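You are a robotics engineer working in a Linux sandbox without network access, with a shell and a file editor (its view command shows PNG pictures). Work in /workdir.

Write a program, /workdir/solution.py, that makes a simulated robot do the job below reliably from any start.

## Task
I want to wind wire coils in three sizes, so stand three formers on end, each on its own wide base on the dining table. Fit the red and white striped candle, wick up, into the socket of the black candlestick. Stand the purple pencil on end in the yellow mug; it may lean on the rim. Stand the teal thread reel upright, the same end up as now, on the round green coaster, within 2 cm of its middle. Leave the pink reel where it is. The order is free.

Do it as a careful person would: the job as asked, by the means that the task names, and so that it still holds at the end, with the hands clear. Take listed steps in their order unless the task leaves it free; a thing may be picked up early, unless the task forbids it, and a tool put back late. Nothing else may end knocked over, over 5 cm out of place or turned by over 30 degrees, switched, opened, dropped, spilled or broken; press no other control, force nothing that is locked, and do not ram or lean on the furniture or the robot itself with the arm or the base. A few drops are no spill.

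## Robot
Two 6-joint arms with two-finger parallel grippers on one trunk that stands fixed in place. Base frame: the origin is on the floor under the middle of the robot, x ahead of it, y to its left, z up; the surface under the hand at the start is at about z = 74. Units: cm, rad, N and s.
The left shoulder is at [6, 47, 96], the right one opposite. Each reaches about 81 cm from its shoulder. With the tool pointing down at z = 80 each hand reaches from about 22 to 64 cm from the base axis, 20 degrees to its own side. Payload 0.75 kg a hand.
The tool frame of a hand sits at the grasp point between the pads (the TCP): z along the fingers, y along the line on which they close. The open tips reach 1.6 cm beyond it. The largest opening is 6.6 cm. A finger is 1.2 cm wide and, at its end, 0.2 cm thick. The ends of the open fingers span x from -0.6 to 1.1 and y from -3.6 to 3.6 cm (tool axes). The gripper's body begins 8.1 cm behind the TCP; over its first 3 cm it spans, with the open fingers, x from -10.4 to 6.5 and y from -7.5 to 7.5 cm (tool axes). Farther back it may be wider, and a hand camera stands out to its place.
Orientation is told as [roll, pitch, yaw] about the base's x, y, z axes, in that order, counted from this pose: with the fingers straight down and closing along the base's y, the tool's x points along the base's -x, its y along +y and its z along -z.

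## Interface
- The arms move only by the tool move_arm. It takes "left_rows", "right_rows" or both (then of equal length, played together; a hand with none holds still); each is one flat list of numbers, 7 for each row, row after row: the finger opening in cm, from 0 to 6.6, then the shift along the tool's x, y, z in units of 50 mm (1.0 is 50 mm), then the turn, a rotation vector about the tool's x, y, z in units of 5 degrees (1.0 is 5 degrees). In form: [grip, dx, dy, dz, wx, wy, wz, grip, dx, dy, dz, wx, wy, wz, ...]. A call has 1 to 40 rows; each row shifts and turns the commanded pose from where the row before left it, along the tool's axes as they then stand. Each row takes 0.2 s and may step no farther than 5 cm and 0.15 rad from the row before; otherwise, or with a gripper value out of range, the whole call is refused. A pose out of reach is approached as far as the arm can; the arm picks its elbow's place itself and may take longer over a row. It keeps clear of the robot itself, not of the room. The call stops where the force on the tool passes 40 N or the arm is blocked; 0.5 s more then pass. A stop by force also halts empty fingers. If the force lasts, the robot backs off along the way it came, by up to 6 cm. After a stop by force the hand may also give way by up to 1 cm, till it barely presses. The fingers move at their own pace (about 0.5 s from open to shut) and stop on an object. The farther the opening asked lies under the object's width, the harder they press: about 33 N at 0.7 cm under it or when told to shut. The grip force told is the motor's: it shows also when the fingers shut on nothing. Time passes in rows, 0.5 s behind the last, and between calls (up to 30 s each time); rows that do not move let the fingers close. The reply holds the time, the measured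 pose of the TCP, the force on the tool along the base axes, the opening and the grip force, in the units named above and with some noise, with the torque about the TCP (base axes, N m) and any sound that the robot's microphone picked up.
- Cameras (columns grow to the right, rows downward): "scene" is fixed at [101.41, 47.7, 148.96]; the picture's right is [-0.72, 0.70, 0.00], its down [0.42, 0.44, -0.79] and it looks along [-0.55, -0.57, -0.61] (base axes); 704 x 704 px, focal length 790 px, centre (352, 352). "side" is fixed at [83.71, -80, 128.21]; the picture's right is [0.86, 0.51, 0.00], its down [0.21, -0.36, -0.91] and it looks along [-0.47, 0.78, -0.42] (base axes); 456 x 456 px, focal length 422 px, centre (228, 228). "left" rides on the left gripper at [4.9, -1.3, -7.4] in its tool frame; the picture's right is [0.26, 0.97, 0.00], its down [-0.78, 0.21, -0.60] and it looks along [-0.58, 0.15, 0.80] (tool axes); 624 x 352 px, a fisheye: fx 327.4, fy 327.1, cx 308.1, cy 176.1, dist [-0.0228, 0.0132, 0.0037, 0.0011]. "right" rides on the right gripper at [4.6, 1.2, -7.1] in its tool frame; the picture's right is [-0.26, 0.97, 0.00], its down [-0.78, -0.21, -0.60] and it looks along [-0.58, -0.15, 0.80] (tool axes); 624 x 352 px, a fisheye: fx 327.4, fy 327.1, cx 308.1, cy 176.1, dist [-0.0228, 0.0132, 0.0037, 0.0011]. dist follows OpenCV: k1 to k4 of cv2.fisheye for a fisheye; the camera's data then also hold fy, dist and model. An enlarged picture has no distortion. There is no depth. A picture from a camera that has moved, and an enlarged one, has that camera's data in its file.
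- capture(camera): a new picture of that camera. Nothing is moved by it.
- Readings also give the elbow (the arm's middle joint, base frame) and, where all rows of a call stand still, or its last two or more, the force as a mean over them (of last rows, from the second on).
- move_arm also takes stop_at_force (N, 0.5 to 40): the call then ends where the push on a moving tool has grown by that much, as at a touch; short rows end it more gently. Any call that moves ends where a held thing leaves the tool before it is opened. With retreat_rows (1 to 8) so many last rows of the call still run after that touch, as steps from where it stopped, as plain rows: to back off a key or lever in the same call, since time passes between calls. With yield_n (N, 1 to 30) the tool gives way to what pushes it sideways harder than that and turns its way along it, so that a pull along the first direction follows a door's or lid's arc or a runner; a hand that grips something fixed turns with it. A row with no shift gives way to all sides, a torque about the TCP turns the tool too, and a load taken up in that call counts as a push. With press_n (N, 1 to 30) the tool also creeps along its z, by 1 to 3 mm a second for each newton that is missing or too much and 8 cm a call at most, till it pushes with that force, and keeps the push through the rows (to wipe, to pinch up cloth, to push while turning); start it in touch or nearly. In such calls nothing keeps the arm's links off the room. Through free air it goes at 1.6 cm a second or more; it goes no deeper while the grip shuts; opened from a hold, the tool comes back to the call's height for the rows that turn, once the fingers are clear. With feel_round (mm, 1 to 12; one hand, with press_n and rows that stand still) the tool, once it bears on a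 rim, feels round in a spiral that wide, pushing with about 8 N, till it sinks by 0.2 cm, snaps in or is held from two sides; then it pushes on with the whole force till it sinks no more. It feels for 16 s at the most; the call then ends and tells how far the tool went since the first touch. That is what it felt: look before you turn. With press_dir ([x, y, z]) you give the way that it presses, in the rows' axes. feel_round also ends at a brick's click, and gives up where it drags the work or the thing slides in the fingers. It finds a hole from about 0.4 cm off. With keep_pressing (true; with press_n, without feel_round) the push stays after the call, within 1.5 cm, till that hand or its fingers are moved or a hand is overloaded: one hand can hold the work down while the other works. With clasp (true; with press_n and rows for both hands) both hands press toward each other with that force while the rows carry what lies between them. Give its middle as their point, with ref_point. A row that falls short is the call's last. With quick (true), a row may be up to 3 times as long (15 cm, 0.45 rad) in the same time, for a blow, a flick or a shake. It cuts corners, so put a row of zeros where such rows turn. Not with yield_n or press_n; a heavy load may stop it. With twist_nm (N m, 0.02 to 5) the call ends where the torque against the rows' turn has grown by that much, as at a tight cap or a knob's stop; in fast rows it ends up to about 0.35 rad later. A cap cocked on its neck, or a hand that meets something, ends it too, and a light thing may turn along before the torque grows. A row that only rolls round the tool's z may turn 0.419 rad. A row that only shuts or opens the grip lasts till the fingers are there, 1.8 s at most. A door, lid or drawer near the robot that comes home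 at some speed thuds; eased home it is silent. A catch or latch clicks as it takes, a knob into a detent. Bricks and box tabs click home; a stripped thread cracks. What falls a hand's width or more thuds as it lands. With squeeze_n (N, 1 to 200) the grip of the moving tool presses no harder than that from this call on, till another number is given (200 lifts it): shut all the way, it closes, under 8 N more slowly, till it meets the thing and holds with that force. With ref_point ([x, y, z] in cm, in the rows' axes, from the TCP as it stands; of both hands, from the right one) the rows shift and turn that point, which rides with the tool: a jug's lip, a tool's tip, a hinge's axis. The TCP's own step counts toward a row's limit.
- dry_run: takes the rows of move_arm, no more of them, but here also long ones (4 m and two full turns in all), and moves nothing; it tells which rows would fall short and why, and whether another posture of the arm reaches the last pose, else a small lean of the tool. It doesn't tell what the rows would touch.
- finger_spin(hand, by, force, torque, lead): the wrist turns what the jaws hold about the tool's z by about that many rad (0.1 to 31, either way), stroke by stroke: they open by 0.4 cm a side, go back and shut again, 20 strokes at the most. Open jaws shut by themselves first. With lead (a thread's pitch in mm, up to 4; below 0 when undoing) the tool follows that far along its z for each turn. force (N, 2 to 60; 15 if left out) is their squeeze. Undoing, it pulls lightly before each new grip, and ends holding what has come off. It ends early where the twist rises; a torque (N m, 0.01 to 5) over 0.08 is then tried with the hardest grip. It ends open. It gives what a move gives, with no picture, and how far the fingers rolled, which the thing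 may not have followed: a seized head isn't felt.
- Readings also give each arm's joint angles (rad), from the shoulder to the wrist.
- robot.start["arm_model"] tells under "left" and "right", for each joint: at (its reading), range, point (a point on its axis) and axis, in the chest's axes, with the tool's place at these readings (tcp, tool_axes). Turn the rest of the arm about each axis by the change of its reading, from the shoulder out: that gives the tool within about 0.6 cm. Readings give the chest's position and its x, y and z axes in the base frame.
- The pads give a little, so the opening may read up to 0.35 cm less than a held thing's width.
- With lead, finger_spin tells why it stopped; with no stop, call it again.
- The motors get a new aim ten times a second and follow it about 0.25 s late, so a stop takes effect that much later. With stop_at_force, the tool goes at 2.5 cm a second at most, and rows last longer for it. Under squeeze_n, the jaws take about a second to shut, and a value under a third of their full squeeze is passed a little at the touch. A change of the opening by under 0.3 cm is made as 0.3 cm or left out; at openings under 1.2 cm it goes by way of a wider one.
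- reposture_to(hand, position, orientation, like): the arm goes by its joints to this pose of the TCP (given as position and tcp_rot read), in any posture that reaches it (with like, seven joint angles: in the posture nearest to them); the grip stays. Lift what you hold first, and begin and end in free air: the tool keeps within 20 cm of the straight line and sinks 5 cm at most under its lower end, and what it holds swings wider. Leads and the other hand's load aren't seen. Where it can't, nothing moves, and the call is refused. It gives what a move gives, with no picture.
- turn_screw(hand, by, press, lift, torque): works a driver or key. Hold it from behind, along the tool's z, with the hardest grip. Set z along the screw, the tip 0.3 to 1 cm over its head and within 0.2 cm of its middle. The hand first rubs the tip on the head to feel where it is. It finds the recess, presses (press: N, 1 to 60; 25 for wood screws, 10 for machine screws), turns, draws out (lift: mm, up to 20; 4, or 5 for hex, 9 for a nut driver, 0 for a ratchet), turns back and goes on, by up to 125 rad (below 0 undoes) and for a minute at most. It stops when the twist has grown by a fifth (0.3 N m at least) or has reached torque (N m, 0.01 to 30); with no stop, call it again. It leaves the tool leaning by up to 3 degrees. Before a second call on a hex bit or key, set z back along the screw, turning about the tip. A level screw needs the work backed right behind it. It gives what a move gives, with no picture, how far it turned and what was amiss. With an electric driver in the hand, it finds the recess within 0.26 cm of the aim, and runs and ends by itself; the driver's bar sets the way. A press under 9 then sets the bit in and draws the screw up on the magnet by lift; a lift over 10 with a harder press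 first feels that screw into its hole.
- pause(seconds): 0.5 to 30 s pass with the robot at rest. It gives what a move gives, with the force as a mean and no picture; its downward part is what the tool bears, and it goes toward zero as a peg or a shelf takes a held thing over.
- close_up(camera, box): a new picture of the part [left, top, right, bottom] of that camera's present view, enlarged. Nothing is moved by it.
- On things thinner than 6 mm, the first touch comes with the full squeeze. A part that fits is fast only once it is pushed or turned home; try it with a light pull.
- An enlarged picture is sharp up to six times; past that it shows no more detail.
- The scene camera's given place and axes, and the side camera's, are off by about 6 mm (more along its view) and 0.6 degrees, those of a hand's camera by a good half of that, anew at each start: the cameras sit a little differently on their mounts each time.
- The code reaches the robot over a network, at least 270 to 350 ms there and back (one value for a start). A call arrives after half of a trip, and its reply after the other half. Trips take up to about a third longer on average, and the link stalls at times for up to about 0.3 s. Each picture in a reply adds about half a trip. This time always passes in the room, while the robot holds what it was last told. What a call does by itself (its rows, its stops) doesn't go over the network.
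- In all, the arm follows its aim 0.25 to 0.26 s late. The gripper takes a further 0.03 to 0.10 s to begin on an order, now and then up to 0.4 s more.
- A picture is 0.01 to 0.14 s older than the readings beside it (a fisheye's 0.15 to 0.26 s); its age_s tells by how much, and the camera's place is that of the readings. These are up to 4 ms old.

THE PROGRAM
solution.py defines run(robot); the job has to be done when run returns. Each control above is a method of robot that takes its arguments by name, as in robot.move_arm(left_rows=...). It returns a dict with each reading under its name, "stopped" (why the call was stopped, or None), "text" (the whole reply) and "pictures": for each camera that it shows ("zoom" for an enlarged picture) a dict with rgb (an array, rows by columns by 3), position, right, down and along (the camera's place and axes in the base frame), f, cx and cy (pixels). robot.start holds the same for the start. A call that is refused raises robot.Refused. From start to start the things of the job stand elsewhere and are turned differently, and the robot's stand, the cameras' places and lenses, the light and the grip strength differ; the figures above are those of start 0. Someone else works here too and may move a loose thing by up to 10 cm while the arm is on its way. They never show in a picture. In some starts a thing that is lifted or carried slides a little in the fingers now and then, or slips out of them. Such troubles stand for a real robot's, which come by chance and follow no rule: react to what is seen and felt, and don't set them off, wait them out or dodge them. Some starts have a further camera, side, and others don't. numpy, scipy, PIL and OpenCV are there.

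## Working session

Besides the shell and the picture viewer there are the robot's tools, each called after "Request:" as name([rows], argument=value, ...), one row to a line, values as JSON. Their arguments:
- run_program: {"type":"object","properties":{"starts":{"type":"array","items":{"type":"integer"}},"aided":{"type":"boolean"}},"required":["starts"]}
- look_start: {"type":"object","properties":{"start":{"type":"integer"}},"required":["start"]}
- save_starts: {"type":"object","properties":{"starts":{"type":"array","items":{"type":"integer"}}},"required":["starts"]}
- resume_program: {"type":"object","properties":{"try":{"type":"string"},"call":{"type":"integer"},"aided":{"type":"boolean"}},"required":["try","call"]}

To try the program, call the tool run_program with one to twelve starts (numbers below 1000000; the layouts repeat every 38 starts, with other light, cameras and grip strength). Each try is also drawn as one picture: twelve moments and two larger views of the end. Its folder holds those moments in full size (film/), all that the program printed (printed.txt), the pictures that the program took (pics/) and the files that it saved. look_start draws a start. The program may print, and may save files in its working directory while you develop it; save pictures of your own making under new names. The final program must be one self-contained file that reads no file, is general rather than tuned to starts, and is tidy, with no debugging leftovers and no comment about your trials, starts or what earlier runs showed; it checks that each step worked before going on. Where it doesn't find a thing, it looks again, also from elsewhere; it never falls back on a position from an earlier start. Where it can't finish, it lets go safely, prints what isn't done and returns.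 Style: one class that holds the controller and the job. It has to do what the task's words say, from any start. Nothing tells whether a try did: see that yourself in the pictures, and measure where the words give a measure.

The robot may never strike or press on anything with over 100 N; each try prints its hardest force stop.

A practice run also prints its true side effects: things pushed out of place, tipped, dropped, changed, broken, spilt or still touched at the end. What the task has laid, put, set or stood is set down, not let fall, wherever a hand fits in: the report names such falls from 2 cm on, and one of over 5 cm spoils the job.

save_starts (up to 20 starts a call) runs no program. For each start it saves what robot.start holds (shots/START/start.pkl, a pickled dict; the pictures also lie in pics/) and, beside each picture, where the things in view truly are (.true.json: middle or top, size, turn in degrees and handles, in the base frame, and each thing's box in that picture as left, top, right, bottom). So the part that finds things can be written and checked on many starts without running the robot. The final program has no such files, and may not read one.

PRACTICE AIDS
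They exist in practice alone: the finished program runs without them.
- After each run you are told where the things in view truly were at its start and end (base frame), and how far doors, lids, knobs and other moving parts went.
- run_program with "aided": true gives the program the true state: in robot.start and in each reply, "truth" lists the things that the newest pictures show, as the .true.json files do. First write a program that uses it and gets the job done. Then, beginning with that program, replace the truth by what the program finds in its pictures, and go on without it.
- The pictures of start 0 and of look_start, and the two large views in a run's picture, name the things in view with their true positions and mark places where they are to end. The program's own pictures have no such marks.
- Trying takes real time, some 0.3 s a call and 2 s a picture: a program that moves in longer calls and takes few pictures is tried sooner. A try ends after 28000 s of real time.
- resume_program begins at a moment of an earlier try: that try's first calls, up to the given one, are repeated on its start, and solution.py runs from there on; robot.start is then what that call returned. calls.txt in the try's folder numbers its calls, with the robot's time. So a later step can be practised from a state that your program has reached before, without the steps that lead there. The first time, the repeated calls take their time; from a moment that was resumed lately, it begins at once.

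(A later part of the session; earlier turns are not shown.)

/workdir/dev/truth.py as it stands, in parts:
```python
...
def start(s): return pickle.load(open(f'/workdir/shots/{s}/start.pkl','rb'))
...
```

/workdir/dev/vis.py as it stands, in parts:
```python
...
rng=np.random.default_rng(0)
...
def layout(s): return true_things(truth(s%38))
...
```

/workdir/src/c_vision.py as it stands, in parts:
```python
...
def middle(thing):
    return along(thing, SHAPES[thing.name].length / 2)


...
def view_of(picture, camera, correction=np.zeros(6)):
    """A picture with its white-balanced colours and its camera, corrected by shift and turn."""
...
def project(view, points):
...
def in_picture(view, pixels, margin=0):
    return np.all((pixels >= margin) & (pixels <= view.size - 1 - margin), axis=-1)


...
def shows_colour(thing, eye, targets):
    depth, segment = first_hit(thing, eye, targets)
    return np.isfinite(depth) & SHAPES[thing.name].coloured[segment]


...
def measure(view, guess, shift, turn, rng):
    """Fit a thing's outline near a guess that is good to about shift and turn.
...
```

```bash
cd /workdir; cat src/c_vision.py
```

```text
# Hue (degrees), saturation and value ranges, after balancing the table to white.
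COLOURS = {
    'red': ((-22, 27), (0.55, 1), (0.3, 9)),
    'pink': ((-35, 12), (0.25, 0.85), (0.3, 9)),
    'purple': ((250, 338), (0.15, 1), (0.1, 0.85)),
    'teal': ((150, 215), (0.22, 1), (0.07, 0.8)),
    'green': ((75, 178), (0.07, 0.6), (0.08, 0.7)),
    'yellow': ((24, 62), (0.36, 1), (0.35, 9)),
    'black': ((-15, 70), (0.16, 1), (0, 0.36)),
    'cream': ((20, 80), (0.09, 0.62), (0.45, 9)),
    'white': ((0, 360), (0, 0.12), (0.72, 9)),
}


def shape_of(profile):
    """A profile as arrays, with the colour by which the thing is recognised."""
    heights, radii, colours = zip(*profile)
    return Record(h=np.array(heights, float), r=np.array(radii, float), colour=max(colours),
                  coloured=np.array(colours[:-1]) != '', length=max(heights), radius=max(radii))


SHAPES = {name: shape_of(profile) for name, profile in PROFILES.items()}


# ---------------------------------------------------------------------------- geometry

def unit(v):
    return v / np.maximum(np.linalg.norm(v, axis=-1, keepdims=True), 1e-12)


def rotation(vector):
    return Rotation.from_rotvec(vector).as_matrix()


def turn_between(a, b):
    """Rotation vector of the shortest turn from direction a to direction b."""
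    return unit(np.cross(a, b)) * np.arccos(np.clip(a @ b, -1, 1))


def heading(angle):
    return np.array([np.cos(angle), np.sin(angle), 0.0])


def thing_at(name, foot, axis):
    return Record(name=name, foot=np.asarray(foot, float), axis=unit(np.asarray(axis, float)))


def along(thing, h):
    """The points at heights h on a thing's axis."""
    return thing.foot + np.multiply.outer(h, thing.axis)


def middle(thing):
    return along(thing, SHAPES[thing.name].length / 2)


# ---------------------------------------------------------------------------- pictures

def view_of(picture, camera, correction=np.zeros(6)):
    """A picture with its white-balanced colours and its camera, corrected by shift and turn."""
    rgb = picture['rgb'].astype(np.float32) / 255
    pixels = rgb[::4, ::4].reshape(-1, 3)
    pale = pixels[(pixels.max(1) > 0.5) & (pixels.min(1) > 0.72 * pixels.max(1))]
    white = np.full(3, 0.9, np.float32)
    if len(pale) > 0.08 * len(pixels):
        white = np.median(pale[pale.sum(1) >= np.median(pale.sum(1))], axis=0)
    axes = Rotation.from_matrix([picture['right'], picture['down'], picture['along']])
    return Record(camera=camera, rgb=rgb / white, size=np.array(rgb.shape[1::-1]),
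                  hsv=cv2.cvtColor(cv2.GaussianBlur(rgb / white, (0, 0), 0.7), cv2.COLOR_RGB2HSV),
                  position=picture['position'] + correction[:3],
                  axes=axes.as_matrix() @ rotation(correction[3:]).T,
                  doubt=0.07 if camera in ('left', 'right') else 0.01,
                  f=np.array([picture['f'], picture.get('fy', picture['f'])]),
                  centre=np.array([picture['cx'], picture['cy']]) - 0.5,
                  dist=picture['dist'] if picture.get('model') == 'fisheye' else None)


def colour_mask(view, colour):
    (h0, h1), (s0, s1), (v0, v1) = COLOURS[colour]
    hue, saturation, value = cv2.split(view.hsv)
    return (((hue - h0) % 360 <= h1 - h0) & (saturation >= s0) & (saturation <= s1)
            & (value >= v0) & (value <= v1)).astype(np.float32)


def project(view, points):
    local = (points - view.position) @ view.axes.T
    plane = local[..., :2] / np.maximum(local[..., 2:], 1e-3)
    if view.dist is not None:
        radius = np.maximum(np.linalg.norm(plane, axis=-1, keepdims=True), 1e-9)
        angle = np.arctan(radius)
        plane = plane / radius * angle * np.polyval([*view.dist[::-1], 1], angle ** 2)
    return view.centre + view.f * plane


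def in_picture(view, pixels, margin=0):
    return np.all((pixels >= margin) & (pixels <= view.size - 1 - margin), axis=-1)


def sample(image, pixels):
    """Image values at a two-dimensional array of pixels; zero outside the picture."""
    grid = np.clip(pixels, -9, 9999).astype(np.float32)
    return cv2.remap(image, grid[..., 0], grid[..., 1], cv2.INTER_LINEAR)


def first_hit(thing, eye, targets):
    """For rays from the eye through the targets (at 1): depth and segment of the first hit."""
    shape = SHAPES[thing.name]
    start, rays = eye - thing.foot, targets - eye
    h0, dh = start @ thing.axis, (rays @ thing.axis)[:, None]
    slope = np.diff(shape.r) / np.diff(shape.h)
    r0, dr = shape.r[:-1] + slope * (h0 - shape.h[:-1]), slope * dh
    a = (rays ** 2).sum(1)[:, None] - dh ** 2 - dr ** 2
    b = (rays @ start)[:, None] - h0 * dh - r0 * dr
    square = b ** 2 - a * (start @ start - h0 ** 2 - r0 ** 2)
    depth = (np.multiply.outer([-1, 1], np.sqrt(np.abs(square))) - b) / a
    share = (h0 + depth * dh - shape.h[:-1]) / np.diff(shape.h)
    depth = np.where((square >= 0) & (share >= 0) & (share <= 1) & (depth > 0), depth, np.inf)
    return depth.min(axis=(0, 2)), depth.min(0).argmin(1)


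def shows_colour(thing, eye, targets):
    depth, segment = first_hit(thing, eye, targets)
    return np.isfinite(depth) & SHAPES[thing.name].coloured[segment]


def outline(thing, eye, step):
    """Points that bound a thing's colour as seen from the eye, with their outward normals.

    The third result tells which of them lie on a flank rather than on a ring.
    """
    shape = SHAPES[thing.name]
    side = unit(np.cross(thing.axis, eye - thing.foot))
    front = np.cross(side, thing.axis)
    eye_h, eye_r = (eye - thing.foot) @ thing.axis, (eye - thing.foot) @ front
    points, tangents, flank = [], [], []
    for h, r in zip(shape.h, shape.r):
        angle = np.linspace(0, 2 * np.pi, int(2 * np.pi * r / step), endpoint=False)[:, None]
        points.append(along(thing, h) + r * (np.cos(angle) * front + np.sin(angle) * side))
        tangents.append(np.cos(angle) * side - np.sin(angle) * front)
        flank += [False] * len(angle)
    for i, sign in product(np.flatnonzero(shape.coloured), (-1, 1)):
        dh, dr = shape.h[i + 1] - shape.h[i], shape.r[i + 1] - shape.r[i]
        cosine = (shape.r[i] + dr / dh * (eye_h - shape.h[i])) / eye_r
        if abs(cosine) < 1:
            out = cosine * front + sign * np.sqrt(1 - cosine ** 2) * side
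            line = unit(dh * thing.axis + dr * out)
            steps = np.arange(step / 2, np.hypot(dh, dr), step)[:, None]
            points.append(along(thing, shape.h[i]) + shape.r[i] * out + steps * line)
            tangents.append(np.tile(line, (len(steps), 1)))
            flank += [True] * len(steps)
    points = np.vstack(points)
    normals = unit(np.cross(np.vstack(tangents), points - eye))
    sense = (shows_colour(thing, eye, points - 0.003 * normals).astype(int)
             - shows_colour(thing, eye, points + 0.003 * normals))
    keep = sense != 0
    return points[keep], (normals * sense[:, None])[keep], np.array(flank)[keep]


def match_colour(view, mask, guess, shift, turn, rng):
    """Move the guess, by about shift and turn, to where it best covers its colour."""
    shape, eye = SHAPES[guess.name], view.position
    sight = unit(middle(guess) - eye)
    side = unit(np.cross(guess.axis, sight))
    lengthwise = np.cross(sight, side)
    spread = rng.uniform(-1, 1, (3, 700, 1))
    probes = (along(guess, (spread[0, :, 0] + 1) * shape.length / 2)
              + (1.2 * shape.radius + 0.3) * (spread[1] * side + spread[2] * lengthwise))
    depth, segment = first_hit(guess, eye, probes)
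    hit = np.isfinite(depth)
    probes[hit] = eye + (probes[hit] - eye) * depth[hit, None]
    weights = np.where(hit & shape.coloured[segment], 1.0, np.where(hit, -1.0, -0.5))
    bare = colour_mask(view, 'white')
    shown = in_picture(view, project(view, probes))
    pivot = probes[shown].mean(0) if shown.any() else middle(guess)
    scale = np.repeat([shift, turn], 3)
    best = np.zeros((1, 6))
    for size, count in ((0.6, 600), (0.25, 300), (0.1, 300), (0.04, 300), (0.04, 150)):
        moves = best[rng.integers(len(best), size=count)] + size * rng.normal(size=(count, 6))
        slides = moves[::3]
        slides[:, :3] += (rotation(slides[:, 3:] * turn) @ guess.axis
                          * rng.normal(0, 0.05 * shape.length, (len(slides), 1)))
        moves = np.vstack([best, moves])
        moved = ((probes - pivot) @ rotation((moves * scale)[:, 3:]).transpose(0, 2, 1)
                 + pivot + (moves * scale)[:, None, :3])
        pixels = project(view, moved)
        score = sample(mask, pixels) @ weights - 0.3 * sample(bare, pixels) @ (weights > 0)
        score /= max((weights > 0).sum(), 1)
        best = moves[np.argsort(0.01 * (moves ** 2).sum(1) - score)[:10]]
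    move = best[0] * scale
    return thing_at(guess.name, rotation(move[3:]) @ (guess.foot - pivot) + pivot + move[:3],
                    rotation(move[3:]) @ guess.axis)


def find_edges(view, mask, pixels, normals, reach, sheen):
    """How far along each normal the thing ends, to a fraction of a pixel; nan if nowhere.

    An edge counts if the thing's colour shows within sheen pixels inside it and not outside.
    """
    offsets = np.arange(-reach - sheen - 2, reach + 5.1, 0.5)
    lines = pixels[:, None] + offsets[:, None] * normals[:, None]
    coloured = uniform_filter1d(sample(mask, lines), 4, axis=1)
    inner = maximum_filter1d(coloured, 2 * sheen + 1, axis=1, origin=sheen)
    colours = sample(view.rgb, lines)
    change = np.roll(colours, -2, axis=1) - np.roll(colours, 2, axis=1)
    strength = np.linalg.norm(change, axis=2) * inner * (1 - np.roll(coloured, -6, axis=1))
    score = np.where(np.abs(offsets) <= reach, strength * (1 - 0.4 * np.abs(offsets) / reach), -1)
    rows, coarse = np.arange(len(pixels))[:, None], score.argmax(1)[:, None]
    window = coarse + np.arange(-5, 6)
    slope = (np.diff(colours[rows, window], axis=1) * unit(change[rows, coarse])).sum(2)
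    weight = np.maximum(slope - 0.4 * slope.max(1, keepdims=True), 0) + 1e-9
    edge = (weight * (offsets[window][:, 1:] - 0.25)).sum(1) / weight.sum(1)
    clear = strength[rows, coarse][:, 0] > 0.07
    return np.where(clear & in_picture(view, pixels + edge[:, None] * normals, 4), edge, np.nan)


def measure(view, guess, shift, turn, rng):
    """Fit a thing's outline near a guess that is good to about shift and turn.

    Gives a sighting (the fitted pose, its weight matrix over foot and axis, and the share
    of the outline that the picture supports), or None where the thing does not show.
    """
    shape, eye = SHAPES[guess.name], view.position
    mask = colour_mask(view, shape.colour)
    thing = match_colour(view, mask, guess, shift, turn, rng)
    pixel = np.linalg.norm(middle(thing) - eye) / view.f[0]
    noise = np.hypot(0.35 * pixel, 0.008 + 0.005 * shape.radius)
    # Blur and facets make rings and flanks look a little larger or smaller than they are.
    swell = np.hypot(0.4 * pixel, [0.01, 0.02])
    prior = np.r_[np.full(3, 1 / shift), np.full(3, 1 / turn), 1 / swell] ** 2
    for reach in (0.4, 0.25, 0.12, 0.06, 0.06):
        points, normals, flank = outline(thing, eye, max(1.5 * pixel, 0.07))
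        pixels = project(view, points)
        shown = in_picture(view, pixels, 4)
        if shown.sum() < 15:
            return None
        points, normals, flank, pixels = points[shown], normals[shown], flank[shown], pixels[shown]
        stretch = (project(view, points + 0.01 * normals) - pixels) / 0.01
        gaps = find_edges(view, mask, pixels, unit(stretch), int(reach / pixel) + 3,
                          int(min(0.2 * shape.radius, 0.4) / pixel) + 3)
        gaps /= np.linalg.norm(stretch, axis=1)
        found, gaps = np.isfinite(gaps), np.nan_to_num(gaps)
        jacobian = np.column_stack([
            normals, np.cross(np.cross(points - middle(thing), normals), thing.axis),
            ~flank, flank])
        pull = np.r_[middle(guess) - middle(thing), guess.axis - thing.axis, 0, 0]
        step = np.zeros(8)
        for tolerance in np.geomspace(max(reach / 2, noise), max(reach / 8, noise), 4):
            misfit = np.abs(gaps - jacobian @ step)
            weights = found / (1 + (misfit / (2 * tolerance)) ** 2) ** 2 / (3 * noise) ** 2
            normal = jacobian.T @ (weights[:, None] * jacobian)
            step = np.linalg.solve(normal + np.diag(prior),
                                   jacobian.T @ (weights * gaps) + prior * pull)
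        axis = unit(thing.axis + step[3:6])
        thing = thing_at(thing.name, middle(thing) + step[:3] - axis * shape.length / 2, axis)
    agree = found & (misfit < 2.5 * noise)
    if agree.sum() < 12:
        return None
    information = normal[:6, :6] - normal[:6, 6:] @ np.linalg.solve(
        normal[6:, 6:] + np.diag(prior[6:]), normal[6:, :6])
    values, vectors = np.linalg.eigh(information)
    return Record(thing=thing, camera=view.camera, support=agree.mean(), shown=shown.mean(),
                  weight=np.sqrt(np.maximum(values, 0))[:, None] * vectors.T,
                  dbg=(points, normals, gaps, agree, found, step, flank, pixel))  # DEV
```

```bash
cd /workdir; cat src/d_find.py; cat dev/vis.py dev/truth.py dev/kin0.py dev/t2.py
```

```text
def colour_height(shape):
    """Height of the middle of a shape's coloured part."""
    return (shape.h[:-1][shape.coloured].min() + shape.h[1:][shape.coloured].max()) / 2


def flipped(thing):
    """The thing end for end, with its colour in the same place."""
    return thing_at(thing.name, along(thing, 2 * colour_height(SHAPES[thing.name])), -thing.axis)


def facing(view, thing):
    """Area of cream that speaks for a candle's or pencil's ends lying this way round."""
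    shape, eye = SHAPES[thing.name], view.position
    side = unit(np.cross(thing.axis, middle(thing) - eye))
    probes = (along(thing, np.arange(-3, shape.length + 3, 0.1))[:, None]
              + np.arange(-shape.radius, shape.radius, 0.1)[:, None] * side)
    cream = sample(colour_mask(view, 'cream'), project(view, probes)).ravel()
    this, other = (np.isfinite(first_hit(way, eye, probes.reshape(-1, 3))[0])
                   for way in (thing, flipped(thing)))
    return 0.01 * (cream[this].sum() - cream[other].sum())


def rest_misfit(name, centre, axis, level, upright):
    """How far a pose is from standing or lying at a level: in height and in slope."""
    shape = SHAPES[name]
    if upright:
        return np.r_[centre[2] - level - shape.length / 2, axis[:2]]
    return np.r_[centre[2] - level - 0.97 * shape.radius, axis[2], 0]


def sighting_misfit(sighting, centre, axis):
    """Weighted distance of a pose from a sighting; it grows slowly once it is large."""
    misfit = sighting.weight @ np.r_[centre - middle(sighting.thing), axis - sighting.thing.axis]
    return misfit / (1 + misfit @ misfit / 30) ** 0.3


def fuse(sightings, guess, shift, turn, level=None):
    """The pose that best explains the sightings and the guess, resting at a level if given."""
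    def misfit(x):
        parts = [sighting_misfit(sighting, x[:3], x[3:]) for sighting in sightings]
        parts += [(x[:3] - middle(guess)) / shift, (x[3:] - guess.axis) / turn,
                  [100 * (x[3:] @ x[3:] - 1)]]
        if level is not None:
            upright = abs(guess.axis[2]) > 0.7
            parts.append(rest_misfit(guess.name, x[:3], x[3:], level, upright) * [20, 300, 300])
        return np.concatenate(parts)

    first = max(sightings, key=lambda sighting: sighting.support).thing
    fit = least_squares(misfit, np.r_[middle(first), first.axis], method='lm')
    axis = unit(fit.x[3:])
    thing = thing_at(guess.name, fit.x[:3] - axis * SHAPES[guess.name].length / 2, axis)
    thing.misfit = np.linalg.norm(fit.fun)
    return thing


def search(view, name, level, rng):
    """The best sighting of a thing anywhere on the table in this view, or None."""
    shape, cell = SHAPES[name], 0.25
    long_thing = name in ('candle', 'pencil')
    pivot = 1.0 if name == 'candlestick' else colour_height(shape)
    x, y = np.meshgrid(np.arange(5, 100, cell), np.arange(-120, 120, cell))
    grid = np.dstack([x, y, np.full_like(x, level + (shape.radius if long_thing else pivot))])
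    plan = (sample(colour_mask(view, shape.colour), project(view, grid)) > 0.4).astype(np.uint8)
    bridge = 17 if name in ('candle', 'pencil', 'mug') else 5
    plan = cv2.morphologyEx(plan, cv2.MORPH_CLOSE, np.ones((bridge, bridge), np.uint8))
    if name == 'candlestick':
        plan = cv2.morphologyEx(plan, cv2.MORPH_OPEN, np.ones((11, 11), np.uint8))
    _, labels, stats, _ = cv2.connectedComponentsWithStats(plan)
    expected = 2 * shape.radius * (shape.length if long_thing else 1.8 * shape.radius)
    oddness = np.abs(np.log(stats[1:, cv2.CC_STAT_AREA] * cell ** 2 / expected))
    best = None
    for label in [i + 1 for i in np.argsort(oddness)[:6] if oddness[i] < 2.2]:
        blob = grid[labels == label]
        centre = blob.mean(0)
        axes = [np.linalg.svd(blob - centre, full_matrices=False)[2][0] if long_thing else UP]
        if name == 'teal reel':
            axes += [heading(angle) for angle in np.arange(0, np.pi, np.pi / 6)]
        for axis in axes:
            guess = thing_at(name, centre - pivot * axis, axis)
            sighting = measure(view, guess, 3 if long_thing else 0.5 + 0.4 * shape.radius,
                               view.doubt + (0.01 if axis[2] > 0.7 else 0.12), rng)
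            if sighting is None or sighting.shown < 0.4 or sighting.support < 0.35:
                continue
            rest = fuse([sighting], guess, 5, 0.3, level)
            offset = np.linalg.norm(middle(rest) - middle(sighting.thing))
            if offset < 5 and (best is None or sighting.support > best.support + 0.05):
                best = sighting
            if best and best.support > 0.8:
                return best
    return best


def calibrate(sightings, eyes, level):
    """Corrections of the cameras (shift and turn), and the table's height.

    They follow from the cameras seeing the same things, all resting on one level table.
    """
    names = sorted({sighting.thing.name for sighting in sightings})
    firsts = [next(s.thing for s in sightings if s.thing.name == name) for name in names]
    cameras = list(eyes)

    def misfit(x):
        moves, poses = np.split(x[1:].reshape(-1, 6), [len(cameras)])
        parts = [[(x[0] - level) / 0.8], (moves / np.repeat([0.4, 0.006], 3)).ravel()]
        for sighting in sightings:
            move, eye = moves[cameras.index(sighting.camera)], eyes[sighting.camera]
            pose, back = poses[names.index(sighting.thing.name)], rotation(-move[3:])
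            parts.append(sighting_misfit(sighting, eye + back @ (pose[:3] - eye - move[:3]),
                                         back @ pose[3:]))
        for first, pose in zip(firsts, poses):
            rest = rest_misfit(first.name, pose[:3], pose[3:], x[0], first.axis[2] > 0.7)
            parts += [rest * [40, 600, 600], [100 * (pose[3:] @ pose[3:] - 1)]]
        return np.concatenate(parts)

    start = np.concatenate([[level], np.zeros(6 * len(cameras)),
                            *(np.r_[middle(first), first.axis] for first in firsts)])
    x = least_squares(misfit, start, method='lm', xtol=1e-6, ftol=1e-5).x
    return dict(zip(cameras, x[1:].reshape(-1, 6))), x[0]
import sys, time, pickle, json
sys.path.insert(0,'/workdir/dev')
import glob as _g
for _f in sorted(_g.glob('/workdir/src/[a-w]_*.py')):
    exec(compile(open(_f).read(),_f,'exec'))
from truth import truth, start
np.set_printoptions(precision=2,suppress=True,linewidth=200)
rng=np.random.default_rng(0)
def true_things(T):
    out={}
    c=[t for t in T if t['name']=='striped candle'][0]; z=c['foot_top_z'][0]
    for t in T:
        n=t['name']; P=np.array(t.get('centre',t.get('top')),float); a=np.radians(t['yaw'])
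        if n=='striped candle': ax=heading(a-np.pi/2); P[2]=z+1.05; out['candle']=thing_at('candle',P-18*ax,ax)
        elif n=='coloured pencil': ax=heading(a); P[2]=z+0.35; out['pencil']=thing_at('pencil',P-7.85*ax,ax)
        else:
            P[2]=z
            if n=='left candlestick socket': k='candlestick'
            elif n=='mug' and 'top' in t: k='mug'
            elif n=='coaster': k=n
            elif n=='thread reel': k='pink reel' if t['yaw']==c['yaw'] else 'teal reel'
            else: continue
            out[k]=thing_at(k,P,UP)
    return out
def layout(s): return true_things(truth(s%38))
def draw(view,sights,scale=1):
    im=cv2.resize(np.clip(view.rgb*220,0,255).astype('u1'),None,fx=scale,fy=scale,interpolation=cv2.INTER_LINEAR)
    for s in sights:
        if s is None: continue
        P,N,g,ag,fo=s.dbg[:5]
        for u,a,f in zip((project(view,P)+.5)*scale-.5,ag,fo):
            cv2.circle(im,(int(round(u[0])),int(round(u[1]))),1,(0,255,0) if a else (255,128,0) if f else (0,0,255),-1)
    return im
def sheet(ims,path,n=4,size=None):
    if size: ims=[cv2.resize(i,size,interpolation=cv2.INTER_AREA) for i in ims]
    ims=ims+[ims[0]*0]*(-len(ims)%n)
    cv2.imwrite(path,np.vstack([np.hstack(ims[i:i+n]) for i in range(0,len(ims),n)])[:,:,::-1])
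import json,glob,pickle,os
def truth(s):
    T={}
    for f in sorted(glob.glob(f'/workdir/shots/{s}/pics/*.true.json')):
        for t in json.load(open(f))['things']:
            key=(t['name'],tuple(t.get('centre',t.get('top'))))
            T[key]=t
    return list(T.values())
def start(s): return pickle.load(open(f'/workdir/shots/{s}/start.pkl','rb'))
if __name__=='__main__':
    for s in range(20):
        d=start(s)
        print(s,list(d['pictures']),d['pictures']['scene']['position'],d['pictures']['scene']['f'],d['left_position'],d['right_position'])
        for t in sorted(truth(s),key=lambda t:t['name']):
            print('    ',t['name'],t.get('centre',t.get('top')),t['size'],t['yaw'],t.get('tilt'),t.get('foot_top_z'))
import numpy as np, pickle, time
from scipy.spatial.transform import Rotation as Rot
R0=np.diag([-1.,1,-1])
L1,L2,L3=30.594,30.0,19.97
SH={'left':np.array([6.,47,96]),'right':np.array([6.,-47,96])}
def Rz(a): return Rot.from_rotvec([0,0,a]).as_matrix()
def Ry(a): return Rot.from_rotvec([0,a,0]).as_matrix()
def Rx(a): return Rot.from_rotvec([a,0,0]).as_matrix()
def fk(h,q):
    A=Rz(q[0])@Ry(q[1]); B=A@Ry(q[2]); R=B@Rz(q[3])@Ry(q[4])@Rz(q[5])
    return SH[h]+L1*A[:,2]+L2*B[:,2]+L3*R[:,2],R
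def ik(h,p,R):
    w=p-L3*R[:,2]-SH[h]; r=np.hypot(w[0],w[1]); d=np.linalg.norm(w)
    c=(d*d-L1*L1-L2*L2)/(2*L1*L2)
    if abs(c)>1: return None
    q3=np.arccos(c); q1=np.arctan2(w[1],w[0])
    q2=np.arctan2(r,w[2])-np.arctan2(L2*np.sin(q3),L1+L2*c)
    M=(Rz(q1)@Ry(q2+q3)).T@R
    return np.array([q1,q2,q3,np.arctan2(M[1,2],M[0,2]),np.arccos(np.clip(M[2,2],-1,1)),np.arctan2(M[2,1],-M[2,0])])
def pose(r,h): return np.array(r[h+'_position']),Rot.from_euler('xyz',r[h+'_tcp_rot']).as_matrix()@R0
def proj(p,X):
    d=np.asarray(X)-p['position']
    z=d@p['along']
    return np.array([p['cx']+p['f']*(d@p['right'])/z,p['cy']+p['f']*(d@p['down'])/z])
class X:
    def __init__(s,robot):
        s.robot=robot; s.LOG=[('start',{},robot.start,None)]
        s.cmd={h:pose(robot.start,h) for h in SH}; s.r=robot.start
    def call(s,name,**k):
        r=getattr(s.robot,name)(**k)
        if 'left_position' in r: s.r=r
        if r['stopped']: print('STOPPED',r['stopped'])
        s.LOG.append((name,k,r,dict(s.cmd))); return r
    def play(s,h,poses,grip=6.6,**k):
        for i in range(0,len(poses),40):
            rows=[]
            for p,R in poses[i:i+40]:
                p0,Rr=s.cmd[h]
                rows+=[grip,*(Rr.T@(p-p0)/5),*(Rot.from_matrix(Rr.T@R).as_rotvec()/np.radians(5))]
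                s.cmd[h]=(p,R)
            r=s.call('move_arm',**{h+'_rows':[float(v) for v in rows]},**k)
        return r
    def joint(s,h,q,grip=6.6,still=1):
        q0=ik(h,*s.cmd[h]); n=int(np.ceil(max(np.abs(q-q0).sum()/0.14,np.abs(q-q0)[:3].sum()/0.05)))+1
        return s.play(h,[fk(h,q0+(q-q0)*t) for t in np.linspace(0,1,n+1)[1:]]+[fk(h,q)]*still,grip)
    def zoom(s,cam,P,size):
        p=s.robot.start['pictures'][cam]; u=proj(p,P); hh=size*p['f']/((P-p['position'])@p['along'])/2
        W=p['rgb'].shape[0]; u=np.clip(u,hh,W-hh)
        return s.call('close_up',camera=cam,box=[float(u[0]-hh),float(u[1]-hh),float(u[0]+hh),float(u[1]+hh)])
    def save(s): pickle.dump(s.LOG,open('log.pkl','wb'))
from vis import *
from multiprocessing import Pool
def one(s):
    d=start(s); T=layout(s); o=''; S=[]; t0=time.time()
    for cam in ('scene','side'):
        if cam not in d['pictures']: continue
        v=view_of(d['pictures'][cam],cam); o+=f' |{cam[:2]}'
        for nm in SHAPES:
            m=search(v,nm,74,rng)
            if m is None: o+=f' {nm[:2]}{nm[-1]}:NONE'; continue
            th=m.thing
            if nm in T:
                if nm in('candle','pencil') and th.axis@T[nm].axis<0: th=flipped(th)
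                e=np.linalg.norm(middle(th)-middle(T[nm]))
                bad=e>4.5 or th.axis@T[nm].axis<0.98
            else: bad=False
            o+=f' {m.support:.2f}'+(f'BAD({nm} {e:.1f})' if bad else '')
            if nm in('candle','pencil'): o+=f'[{facing(v,th):.1f}]'
    return f'{s:2d} {time.time()-t0:.1f}s'+o
if __name__=='__main__':
    with Pool(2) as p:
        for o in p.imap(one,eval(sys.argv[1])): print(o)
```

View /workdir/start0/pics/000_scene.png

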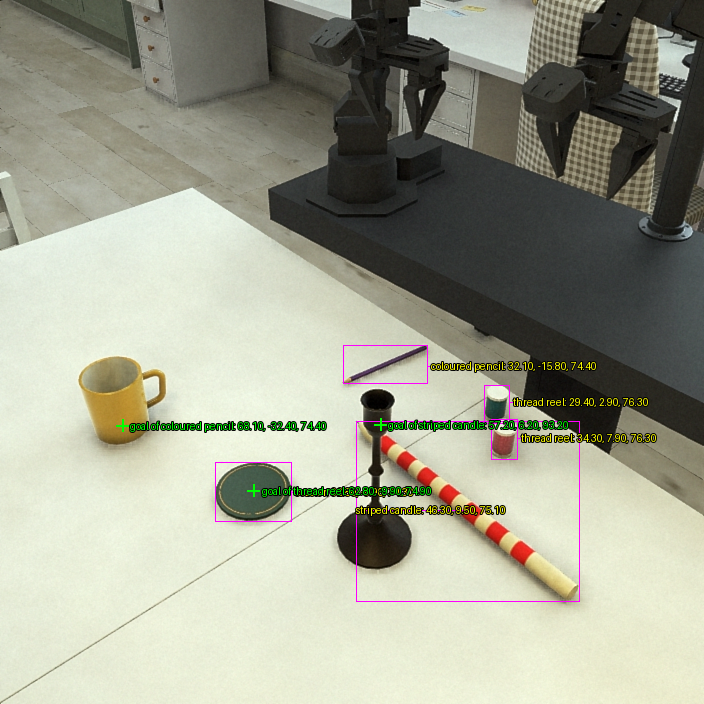

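View /workdir/start0/pics/000_side.png

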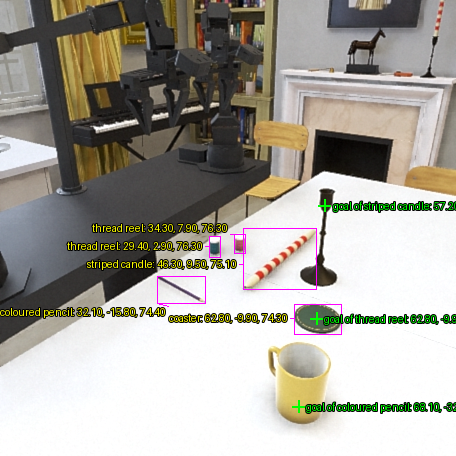

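View /workdir/start0/pics/000_left.png

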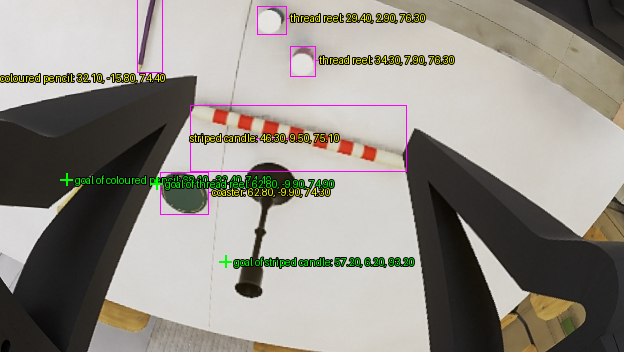

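```bash
cd /workdir; export OMP_NUM_THREADS=1; time python dev/t2.py "range(40)"; cat dev/t3.py
```

```text
 0 3.8s |sc 0.81[3.9] 1.00[0.5] 0.93 0.83 1.00 0.75 0.83 |si 0.63[4.2] 1.00[0.4] 0.99 0.40 0.84 0.83 0.83
 1 3.7s |sc 0.78[3.5] 0.97[0.5] 0.87 0.77 1.00 0.70 0.83 |si 0.67[4.7] 0.78[0.0] 0.98 0.51 0.99 0.75 0.74
 2 3.6s |sc 0.93[3.5] 0.97[0.5] 0.94 0.67 0.98 0.60 pil:NONE |si 0.70[4.5] pel:NONE 1.00 0.53 0.95 0.83 0.76
 3 3.5s |sc 0.80[3.2] 1.00[0.4] 0.92 0.71 1.00 0.67 0.85 |si 0.77[3.3] 0.97[0.0] 0.80 0.76 1.00 0.84 pil:NONE
 4 3.7s |sc 0.75BAD(candle 4.7)[4.4] 1.00[0.4] 1.00 0.74 1.00 0.82 pil:NONE |si 0.78[3.4] pel:NONE 0.90 0.49 1.00 0.73 pil:NONE
 5 3.0s |sc 0.75[3.1] 1.00[0.5] 0.93 0.74 1.00 0.68 0.84 |si 0.57[0.7] 0.94[0.0] 1.00 0.60 0.99 0.83 0.90
 6 2.8s |sc 0.81[2.9] 1.00[0.5] 0.99 0.73 0.98 0.72 0.85 |si 0.72[4.4] 0.40[0.4] 1.00 0.57 1.00 0.80 0.88
 7 4.4s |sc 0.88[3.9] 0.97[0.5] 0.87 0.73 0.86 0.63 pil:NONE |si 0.71[4.6] pel:NONE 0.99 0.61BAD(mug 4.8) 0.62 0.79 pil:NONE
 8 3.3s |sc 0.70[3.7] 0.99[0.6] 0.97 0.63 0.99 0.73 0.89 |si 0.75[4.7] 0.95[0.3] 0.99 0.50 0.90 0.75 0.91
 9 3.8s |sc 0.80[4.0] 1.00[0.6] 1.00 0.46 0.99 0.68 0.85 |si 0.77[2.9] 0.98[0.5] 0.81 0.55 1.00 0.81 pil:NONE
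10 3.3s |sc 0.77[4.0] 1.00[0.5] 0.94 0.65 1.00 0.77 0.83 |si 0.90[3.7] 1.00[0.4] 0.92 0.53 1.00 0.84 0.68
11 2.5s |sc 0.81[4.1] 0.94BAD(pencil 7.1)[0.3] 0.93 0.55 1.00 0.87 pil:NONE |si cae:NONE pel:NONE 0.86 0.70 0.88 0.83 0.93
12 3.5s |sc 0.82[3.6] 1.00[0.5] 0.89 0.82 1.00 0.64 0.84 |si 0.63[4.9] pel:NONE 0.92 0.51 1.00 0.78 0.80
13 3.8s |sc 0.76[0.0] 0.98[0.0] 0.99 0.65 0.99 0.69 0.86 |si 0.86[3.1] 0.89[0.0] 0.91 0.54 0.99 0.75 0.35BAD(pink reel 14.2)
14 3.3s |sc 0.82[4.1] 0.98[0.5] 1.00 0.73 1.00 0.75 0.84 |si 0.75[2.3] 0.97[0.0] 1.00 0.59 1.00 0.76 0.82
15 3.7s |sc 0.83[4.3] 0.97[0.4] 0.99 0.65 0.79 0.76 0.76 |si 0.64[4.6] 0.98[0.5] 1.00 0.76 1.00 0.81 0.89
16 3.6s |sc 0.85[4.3] 0.97[0.4] 0.98 0.73 1.00 0.66 0.83 |si 0.63[5.3] 0.90[0.0] 0.93 0.58 0.88 0.76 0.87
17 3.9s |sc 0.65[2.5] 0.99[0.5] 1.00 0.63 0.98 0.79 0.83 |si 0.71[4.5] 0.93[0.1] 0.76 0.61 0.94 0.77 0.84
18 4.1s |sc 0.85[4.0] 0.94[0.4] 0.99 0.84 1.00 0.76 0.85 |si 0.71[3.0] 0.61[0.5] 1.00 0.78 0.80BAD(coaster 6.0) 0.76 0.39
19 3.5s |sc 0.70[4.0] 0.95[0.2] 0.95 0.72 1.00 0.73 0.89 |si 0.77[3.9] 0.85[0.4] 0.96 0.71 0.89 0.80 0.81
20 3.3s |sc 0.78[2.9] 0.99[0.5] 1.00 0.60 1.00 0.79 0.91 |si 0.74[4.6] 0.91[0.0] 0.93 0.49 0.86 0.85 0.83
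21 3.8s |sc 0.72[3.9] 0.98[0.6] 0.98 0.74 1.00 0.67 0.81 |si 0.73[4.6] 0.91[0.3] 0.99 0.57 0.87 0.80 pil:NONE
22 3.3s |sc 0.89[3.0] 0.97[0.6] 0.98 0.79 1.00 0.72 0.87 |si 0.49[3.7] 1.00[0.3] 0.99 0.57 0.97 0.80 0.82
23 3.5s |sc 0.85[4.0] 0.99[0.5] 0.89 0.80 1.00 0.65 0.85 |si 0.67[4.8] 0.54[0.0] 0.98 0.57 1.00 0.80 0.86
24 2.6s |sc 0.81[3.7] 0.99[0.6] 0.95 0.69 1.00 0.68 0.81 |si 0.60[5.0] 0.91[0.0] 0.90 0.46 0.94 0.84 0.82
25 3.5s |sc 0.78[3.2] 1.00[0.5] 0.99 0.55 0.77 0.56 0.75 |si 0.64[4.4] 1.00[0.3] 0.99 0.58 0.89 0.84 0.89
26 4.3s |sc 0.84[3.9] 0.97[0.5] 0.90 0.71 1.00 tel:NONE 0.78 |si 0.84[4.4] 0.93[0.1] 0.73 0.67 1.00 0.80 0.86
27 3.1s |sc 0.77[2.9] 0.98[0.6] 1.00 0.79 1.00 0.83 0.87 |si 0.64[5.0] pel:NONE 0.90 0.55 1.00 0.79 0.89
28 4.8s |sc 0.90[3.1] 1.00[0.5] 0.98 0.71 1.00 0.80 0.47BAD(pink reel 12.3) |si 0.66[3.8] 1.00[0.3] 0.99 0.58 1.00 0.83 0.45BAD(pink reel 17.1)
29 4.3s |sc 0.79[3.7] 0.97[0.6] 0.77 0.60 1.00 0.70 0.79 |si 0.78[4.4] pel:NONE 0.91 0.61 1.00 0.80 0.85
30 3.1s |sc 0.71[4.3] 0.96[0.5] 1.00 0.51 0.98 0.82 0.90 |si 0.45BAD(candle 5.0)[3.2] pel:NONE 0.68 0.57 1.00 0.83 0.93
31 3.6s |sc 0.77[2.8] 0.99[0.5] 0.91 0.67 0.89 0.63 0.71 |si 0.55[5.1] pel:NONE 0.99 0.59 1.00 0.75 0.82
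32 3.6s |sc 0.89[3.5] 0.94[0.4] 1.00 0.67 1.00 0.74 0.65 |si 0.63[4.3] 0.98[0.6] 0.89 0.68 1.00 0.85 0.87
33 4.0s |sc 0.72[3.8] 1.00[0.5] 0.98 0.69 1.00 0.73 0.81 |si 0.71[4.1] pel:NONE 0.95 0.60 1.00 0.75 0.81
34 3.3s |sc 0.78[3.0] 1.00[0.2] 0.97 0.72 1.00 0.68 0.87 |si 0.53[3.3] 0.96[0.1] 1.00 0.65 0.66 0.83 0.89
35 3.2s |sc 0.65[3.4] 0.72[0.5] 1.00 mug:NONE 0.90 0.53 0.79 |si cae:NONE 0.98[0.4] 0.99 0.60 0.99 0.87 0.88
36 4.3s |sc 0.88[4.1] 1.00[0.5] 1.00 0.65 0.99 0.72 0.80 |si 0.71[4.8] pel:NONE 1.00 0.56 0.98 0.80 0.72
37 4.2s |sc 0.84[3.5] 1.00[0.4] 1.00 0.76 0.70 0.71 0.66 |si 0.58[2.1] 1.00[0.4] 0.99 0.59 0.76 0.73 0.94
38 3.6s |sc 0.87[3.3] 1.00[0.5] 0.95 0.60 1.00 0.53 0.77 |si 0.66[3.8] 1.00[0.5] 1.00 0.60 0.97 0.90 0.85
39 4.4s |sc 0.88[3.9] 0.94[0.3] 0.94 0.71 1.00 0.76 0.72 |si 0.65[4.6] 0.98[0.5] 0.89 0.64 1.00 0.85 0.89
from vis import *
ims=[]
for s,cam,nm in eval(sys.argv[1]):
    v=view_of(start(s)['pictures'][cam],cam); T=layout(s)[nm]
    u=project(v,middle(T)).astype(int); h=int(max(20,SHAPES[nm].length*5))
    u=np.clip(u,h,v.size-h); sl=np.s_[u[1]-h:u[1]+h,u[0]-h:u[0]+h]
    ims.append(cv2.resize(np.clip(v.rgb[sl]*230,0,255).astype('u1'),(240,240),interpolation=0))
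    ims.append(cv2.resize(np.dstack([colour_mask(v,SHAPES[nm].colour),colour_mask(v,'cream')*.5,colour_mask(v,'white')*.5])[sl].__mul__(255).astype('u1'),(240,240),interpolation=0))
sheet(ims,'/workdir/out/a.png',6)
real	1m14.121s
user	2m11.268s
sys	0m10.778s
```

```bash
cd /workdir; export OMP_NUM_THREADS=1; python dev/t3.py "[(26,'scene','teal reel'),(38,'scene','teal reel'),(35,'scene','teal reel'),(35,'scene','mug'),(9,'scene','mug'),(0,'side','mug'),(4,'scene','candle'),(13,'scene','candle'),(5,'side','candle'),(2,'scene','pink reel'),(7,'scene','pink reel'),(28,'scene','pink reel')]"
```

```text
(no output)
```

View /workdir/out/a.png

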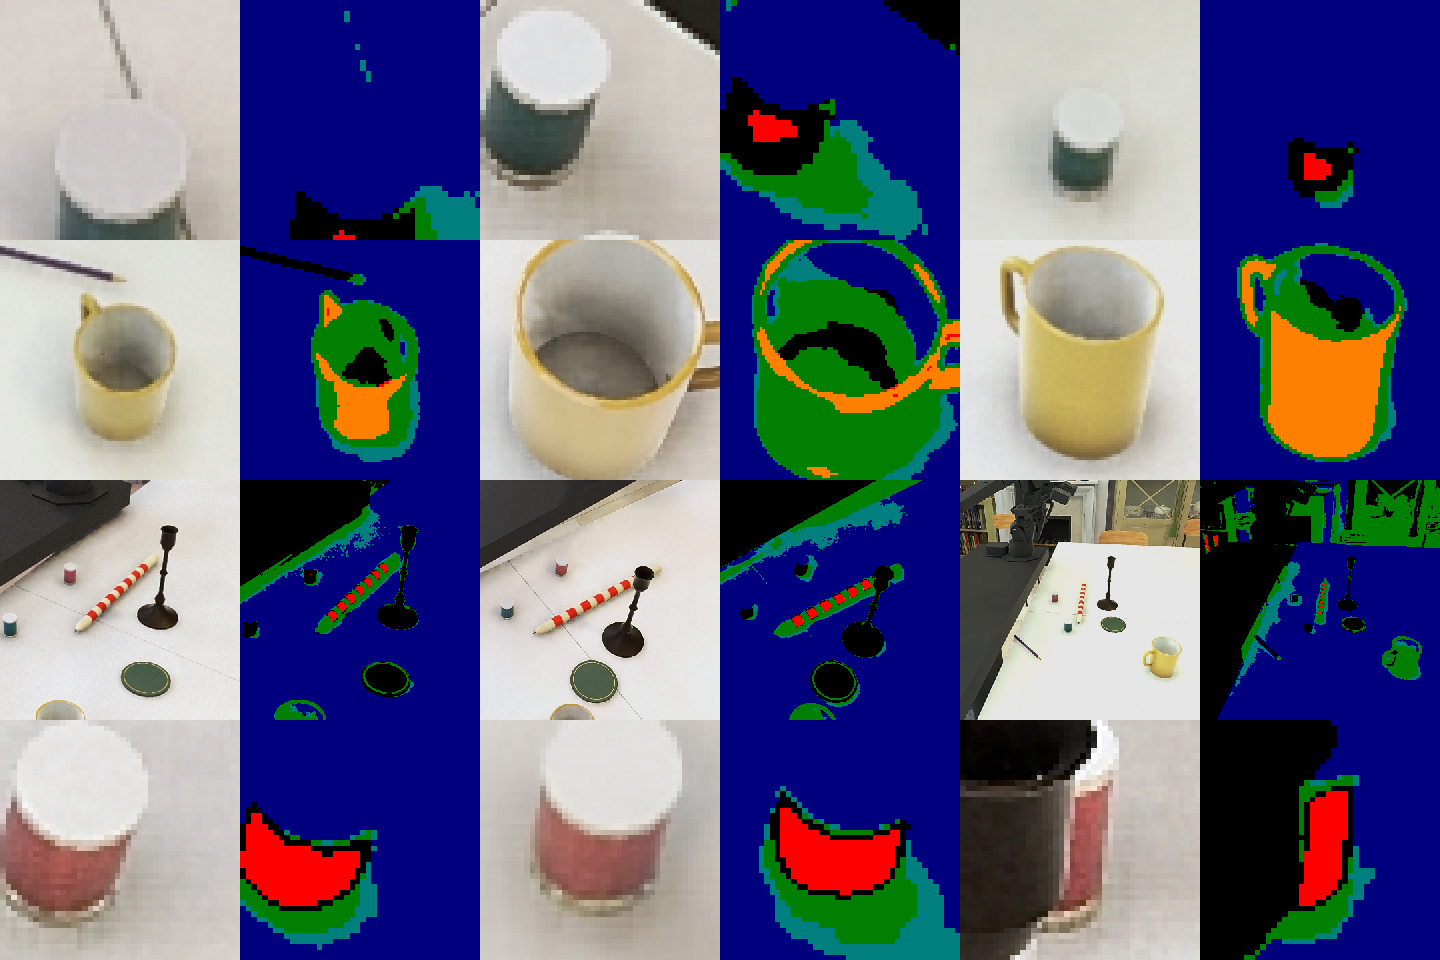

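```bash
cd /workdir; export OMP_NUM_THREADS=1; cat > dev/t4.py <<'EOF'
from vis import *
from multiprocessing import Pool
def one(s):
    d=start(s); T=layout(s); out=[]
    for cam in ('scene','side'):
        v=view_of(d['pictures'][cam],cam)
        for nm in ('mug','teal reel','coaster','pencil','pink reel','candle'):
            m=measure(v,T[nm],2,0.02,rng)
            if m is None or m.support<0.4: continue
            th=m.thing; shape=SHAPES[nm]; eye=v.position
            P=middle(th)+rng.uniform(-1,1,(4000,3))*shape.radius+np.outer(rng.uniform(-.5,.5,4000),th.axis)*shape.length
            px=np.linalg.norm(middle(th)-eye)/v.f[0]*(1.0 if nm!='pencil' else .6)
            ok=np.all([shows_colour(th,eye,P+o) for o in np.vstack([v.axes[:2],-v.axes[:2]])*px],0)
            if ok.sum()<20: continue
            u=np.round(project(v,P[ok])).astype(int); u=u[in_picture(v,u)]
            hsv=v.hsv[u[:,1],u[:,0]].copy()
            if nm in('pink reel','candle'): hsv[:,0]=(hsv[:,0]+180)%360-180
            if nm=='pencil': hsv[:,0]=(hsv[:,0]-100)%360+100
            out.append((nm,s,cam,np.percentile(hsv,[15,50,85],axis=0)))
    return out
if __name__=='__main__':
    with Pool(2) as p: R=sum(p.map(one,range(40)),[])
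    for nm in ('mug','teal reel','coaster','pencil','pink reel','candle'):
        A=np.array([r[3] for r in R if r[0]==nm])
        print(nm,len(A))
        for k,c in enumerate('HSV'):
            print('  ',c,'p15',np.percentile(A[:,0,k],[0,5,50]),'med',np.percentile(A[:,1,k],[0,5,50,95,100]),'p85',np.percentile(A[:,2,k],[50,95,100]))
EOF
python dev/t4.py
```

```text
multiprocessing.pool.RemoteTraceback: 
"""
Traceback (most recent call last):
  File "/workdir/dev/t4.py", line 8, in one
    m=measure(v,T[nm],2,0.02,rng)
                ~^^^^
KeyError: 'pink reel'
"""

The above exception was the direct cause of the following exception:

Traceback (most recent call last):
  File "/workdir/dev/t4.py", line 22, in <module>
    with Pool(2) as p: R=sum(p.map(one,range(40)),[])
                             ~~~~~^^^^^^^^^^^^^^^
KeyError: 'pink reel'
```

```bash
cd /workdir; export OMP_NUM_THREADS=1; sed -i "s/            m=measure(v,T\[nm\],2,0.02,rng)/            m=measure(v,T[nm],2,0.02,rng) if nm in T else None/" dev/t4.py; python dev/t4.py
```

```text
mug 77
   H p15 [29.5  32.03 39.12] med [32.74 35.   41.25 47.53 49.84] p85 [43.1  48.99 55.36]
   S p15 [0.11 0.19 0.49] med [0.23 0.29 0.58 0.68 0.71] p85 [0.61 0.71 0.77]
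   V p15 [0.13 0.66 0.79] med [0.29 0.72 0.84 0.95 1.  ] p85 [0.87 0.98 1.02]
teal reel 78
   H p15 [106.75 130.99 158.02] med [149.02 159.31 171.39 185.72 187.98] p85 [177.12 189.17 193.27]
   S p15 [0.12 0.14 0.23] med [0.2  0.22 0.38 0.5  0.51] p85 [0.46 0.58 0.6 ]
   V p15 [0.2  0.22 0.29] med [0.23 0.24 0.32 0.39 0.41] p85 [0.36 0.45 0.49]
coaster 80
   H p15 [36.96 54.7  75.62] med [ 83.3   91.86 126.32 153.9  156.29] p85 [137.05 163.13 166.92]
   S p15 [0.08 0.11 0.18] med [0.11 0.14 0.2  0.25 0.3 ] p85 [0.24 0.32 0.58]
   V p15 [0.1  0.28 0.39] med [0.33 0.35 0.41 0.49 0.52] p85 [0.44 0.53 0.86]
pencil 69
   H p15 [267.39 272.89 282.89] med [273.92 276.3  290.27 318.37 334.34] p85 [304.47 339.08 409.12]
   S p15 [0.08 0.1  0.22] med [0.12 0.15 0.3  0.4  0.48] p85 [0.36 0.46 0.51]
   V p15 [0.17 0.23 0.37] med [0.22 0.3  0.43 0.54 0.58] p85 [0.5  0.61 0.94]
pink reel 71
   H p15 [-21.74 -17.34  -7.65] med [-19.69 -14.33  -4.94   3.87  10.12] p85 [ 0.5   9.29 32.29]
   S p15 [0.3  0.35 0.42] med [0.37 0.42 0.5  0.54 0.57] p85 [0.52 0.57 0.62]
   V p15 [0.1  0.44 0.54] med [0.25 0.51 0.61 0.72 0.76] p85 [0.64 0.75 0.85]
candle 77
   H p15 [-6.09 -2.7   4.42] med [-5.08 -0.91  5.72 11.15 15.15] p85 [ 8.45 14.15 24.18]
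   S p15 [0.57 0.59 0.72] med [0.68 0.7  0.8  0.9  0.93] p85 [0.84 0.94 0.97]
   V p15 [0.31 0.52 0.74] med [0.7  0.78 0.88 0.98 1.02] p85 [0.93 1.04 1.07]
```

```bash
cd /workdir; export OMP_NUM_THREADS=1; python - <<'EOF'
import re
s=open('src/c_vision.py').read()
s=s.replace("'teal': ((150, 215), (0.22, 1), (0.07, 0.8))","'teal': ((143, 215), (0.14, 1), (0.07, 0.6))")
s=s.replace("'yellow': ((24, 62), (0.36, 1), (0.35, 9))","'yellow': ((24, 62), (0.25, 1), (0.45, 9))")
s=s.replace("'purple': ((250, 338), (0.15, 1), (0.1, 0.85))","'purple': ((250, 345), (0.11, 1), (0.1, 0.75))")
s=s.replace("'pink': ((-35, 12), (0.25, 0.85), (0.3, 9))","'pink': ((-35, 14), (0.25, 0.66), (0.3, 0.9))")
open('src/c_vision.py','w').write(s)
EOF
cat dev/exp1.py | head -60; python - <<'EOF'
import pickle
L=pickle.load(open('/workdir/runs/004_start0/log.pkl','rb'))
for i,e in enumerate(L[:14]): print(i,e[0],{k:(v if not isinstance(v,list) else len(v)) for k,v in e[1].items()},list(e[2]['pictures']) if 'pictures' in e[2] else None)
print(len(L))
p=[e for e in L if e[0]=='capture'][0][2]
print({k:v for k,v in list(p['pictures'].values())[0].items() if k!='rgb'}); print(p['text'])
EOF
```

```text
def postures(h,target,n,seed):
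    rng=np.random.default_rng(seed); out=[]
    sg=1 if h=='left' else -1
    view=np.array([-0.45,0.12*sg,0.88]); view/=np.linalg.norm(view)
    while len(out)<n:
        q=rng.uniform([-1.3,-0.2,0.4,-1.6,0.5,-2.9],[1.3,1.2,2.0,1.6,2.0,2.9])
        p,R=fk(h,q)
        if not(104<p[2]<112 and p[0]>28): continue
        d=target-p; 
        if np.linalg.norm(d)>42: continue
        if (R@view)@d/np.linalg.norm(d)<0.985: continue
        if (p+R@[-10.4,0,-8])[2]<104: continue
        out.append(q)
    out.sort(key=lambda q:q[5])
    return out
def run(robot):
    x=X(robot)
    T={t['name']:np.array(t.get('centre',t.get('top'))) for t in robot.start['truth']}
    target=(T['striped candle']+T['coaster']+T['left candlestick socket'])/3; target[2]=78
    park={'left':np.array([0.2,0.1,1.3,0,1.6,0]),'right':np.array([-0.2,0.1,1.3,0,1.6,0])}
    x.joint('right',park['right'])
    for h in ('left','right'):
        for q in postures(h,target,14,1):
            q0=ik(h,*x.cmd[h])
            low=min(fk(h,q0+(q-q0)*t)[0][2] for t in np.linspace(0,1,20))
            if low<103:
                m=(q0+q)/2; m[1]-=(106-low)/35; x.joint(h,m,still=0)
            x.joint(h,q,still=2)
            x.call('capture',camera=h)
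        x.joint(h,park[h])
    x.save()
0 start {} ['scene', 'right', 'left', 'side']
1 move_arm {'right_rows': 245} []
2 move_arm {'left_rows': 238} []
3 capture {'camera': 'left'} ['left']
4 move_arm {'left_rows': 147} []
5 capture {'camera': 'left'} ['left']
6 move_arm {'left_rows': 98} []
7 capture {'camera': 'left'} ['left']
8 move_arm {'left_rows': 224} []
9 capture {'camera': 'left'} ['left']
10 move_arm {'left_rows': 168} []
11 capture {'camera': 'left'} ['left']
12 move_arm {'left_rows': 91} []
13 capture {'camera': 'left'} ['left']
64
{'position': array([ 45.65,  15.89, 116.37]), 'right': array([-0.7865, -0.6142, -0.0639]), 'down': array([-0.5951,  0.7815, -0.1874]), 'along': array([ 0.165 , -0.1094, -0.9802]), 'f': 327.4, 'cx': 308.1, 'cy': 176.1, 'fy': 327.1, 'dist': array([-0.0228,  0.0132,  0.0037,  0.0011]), 'model': 'fisheye', 'age_s': 0.182}
taken
```

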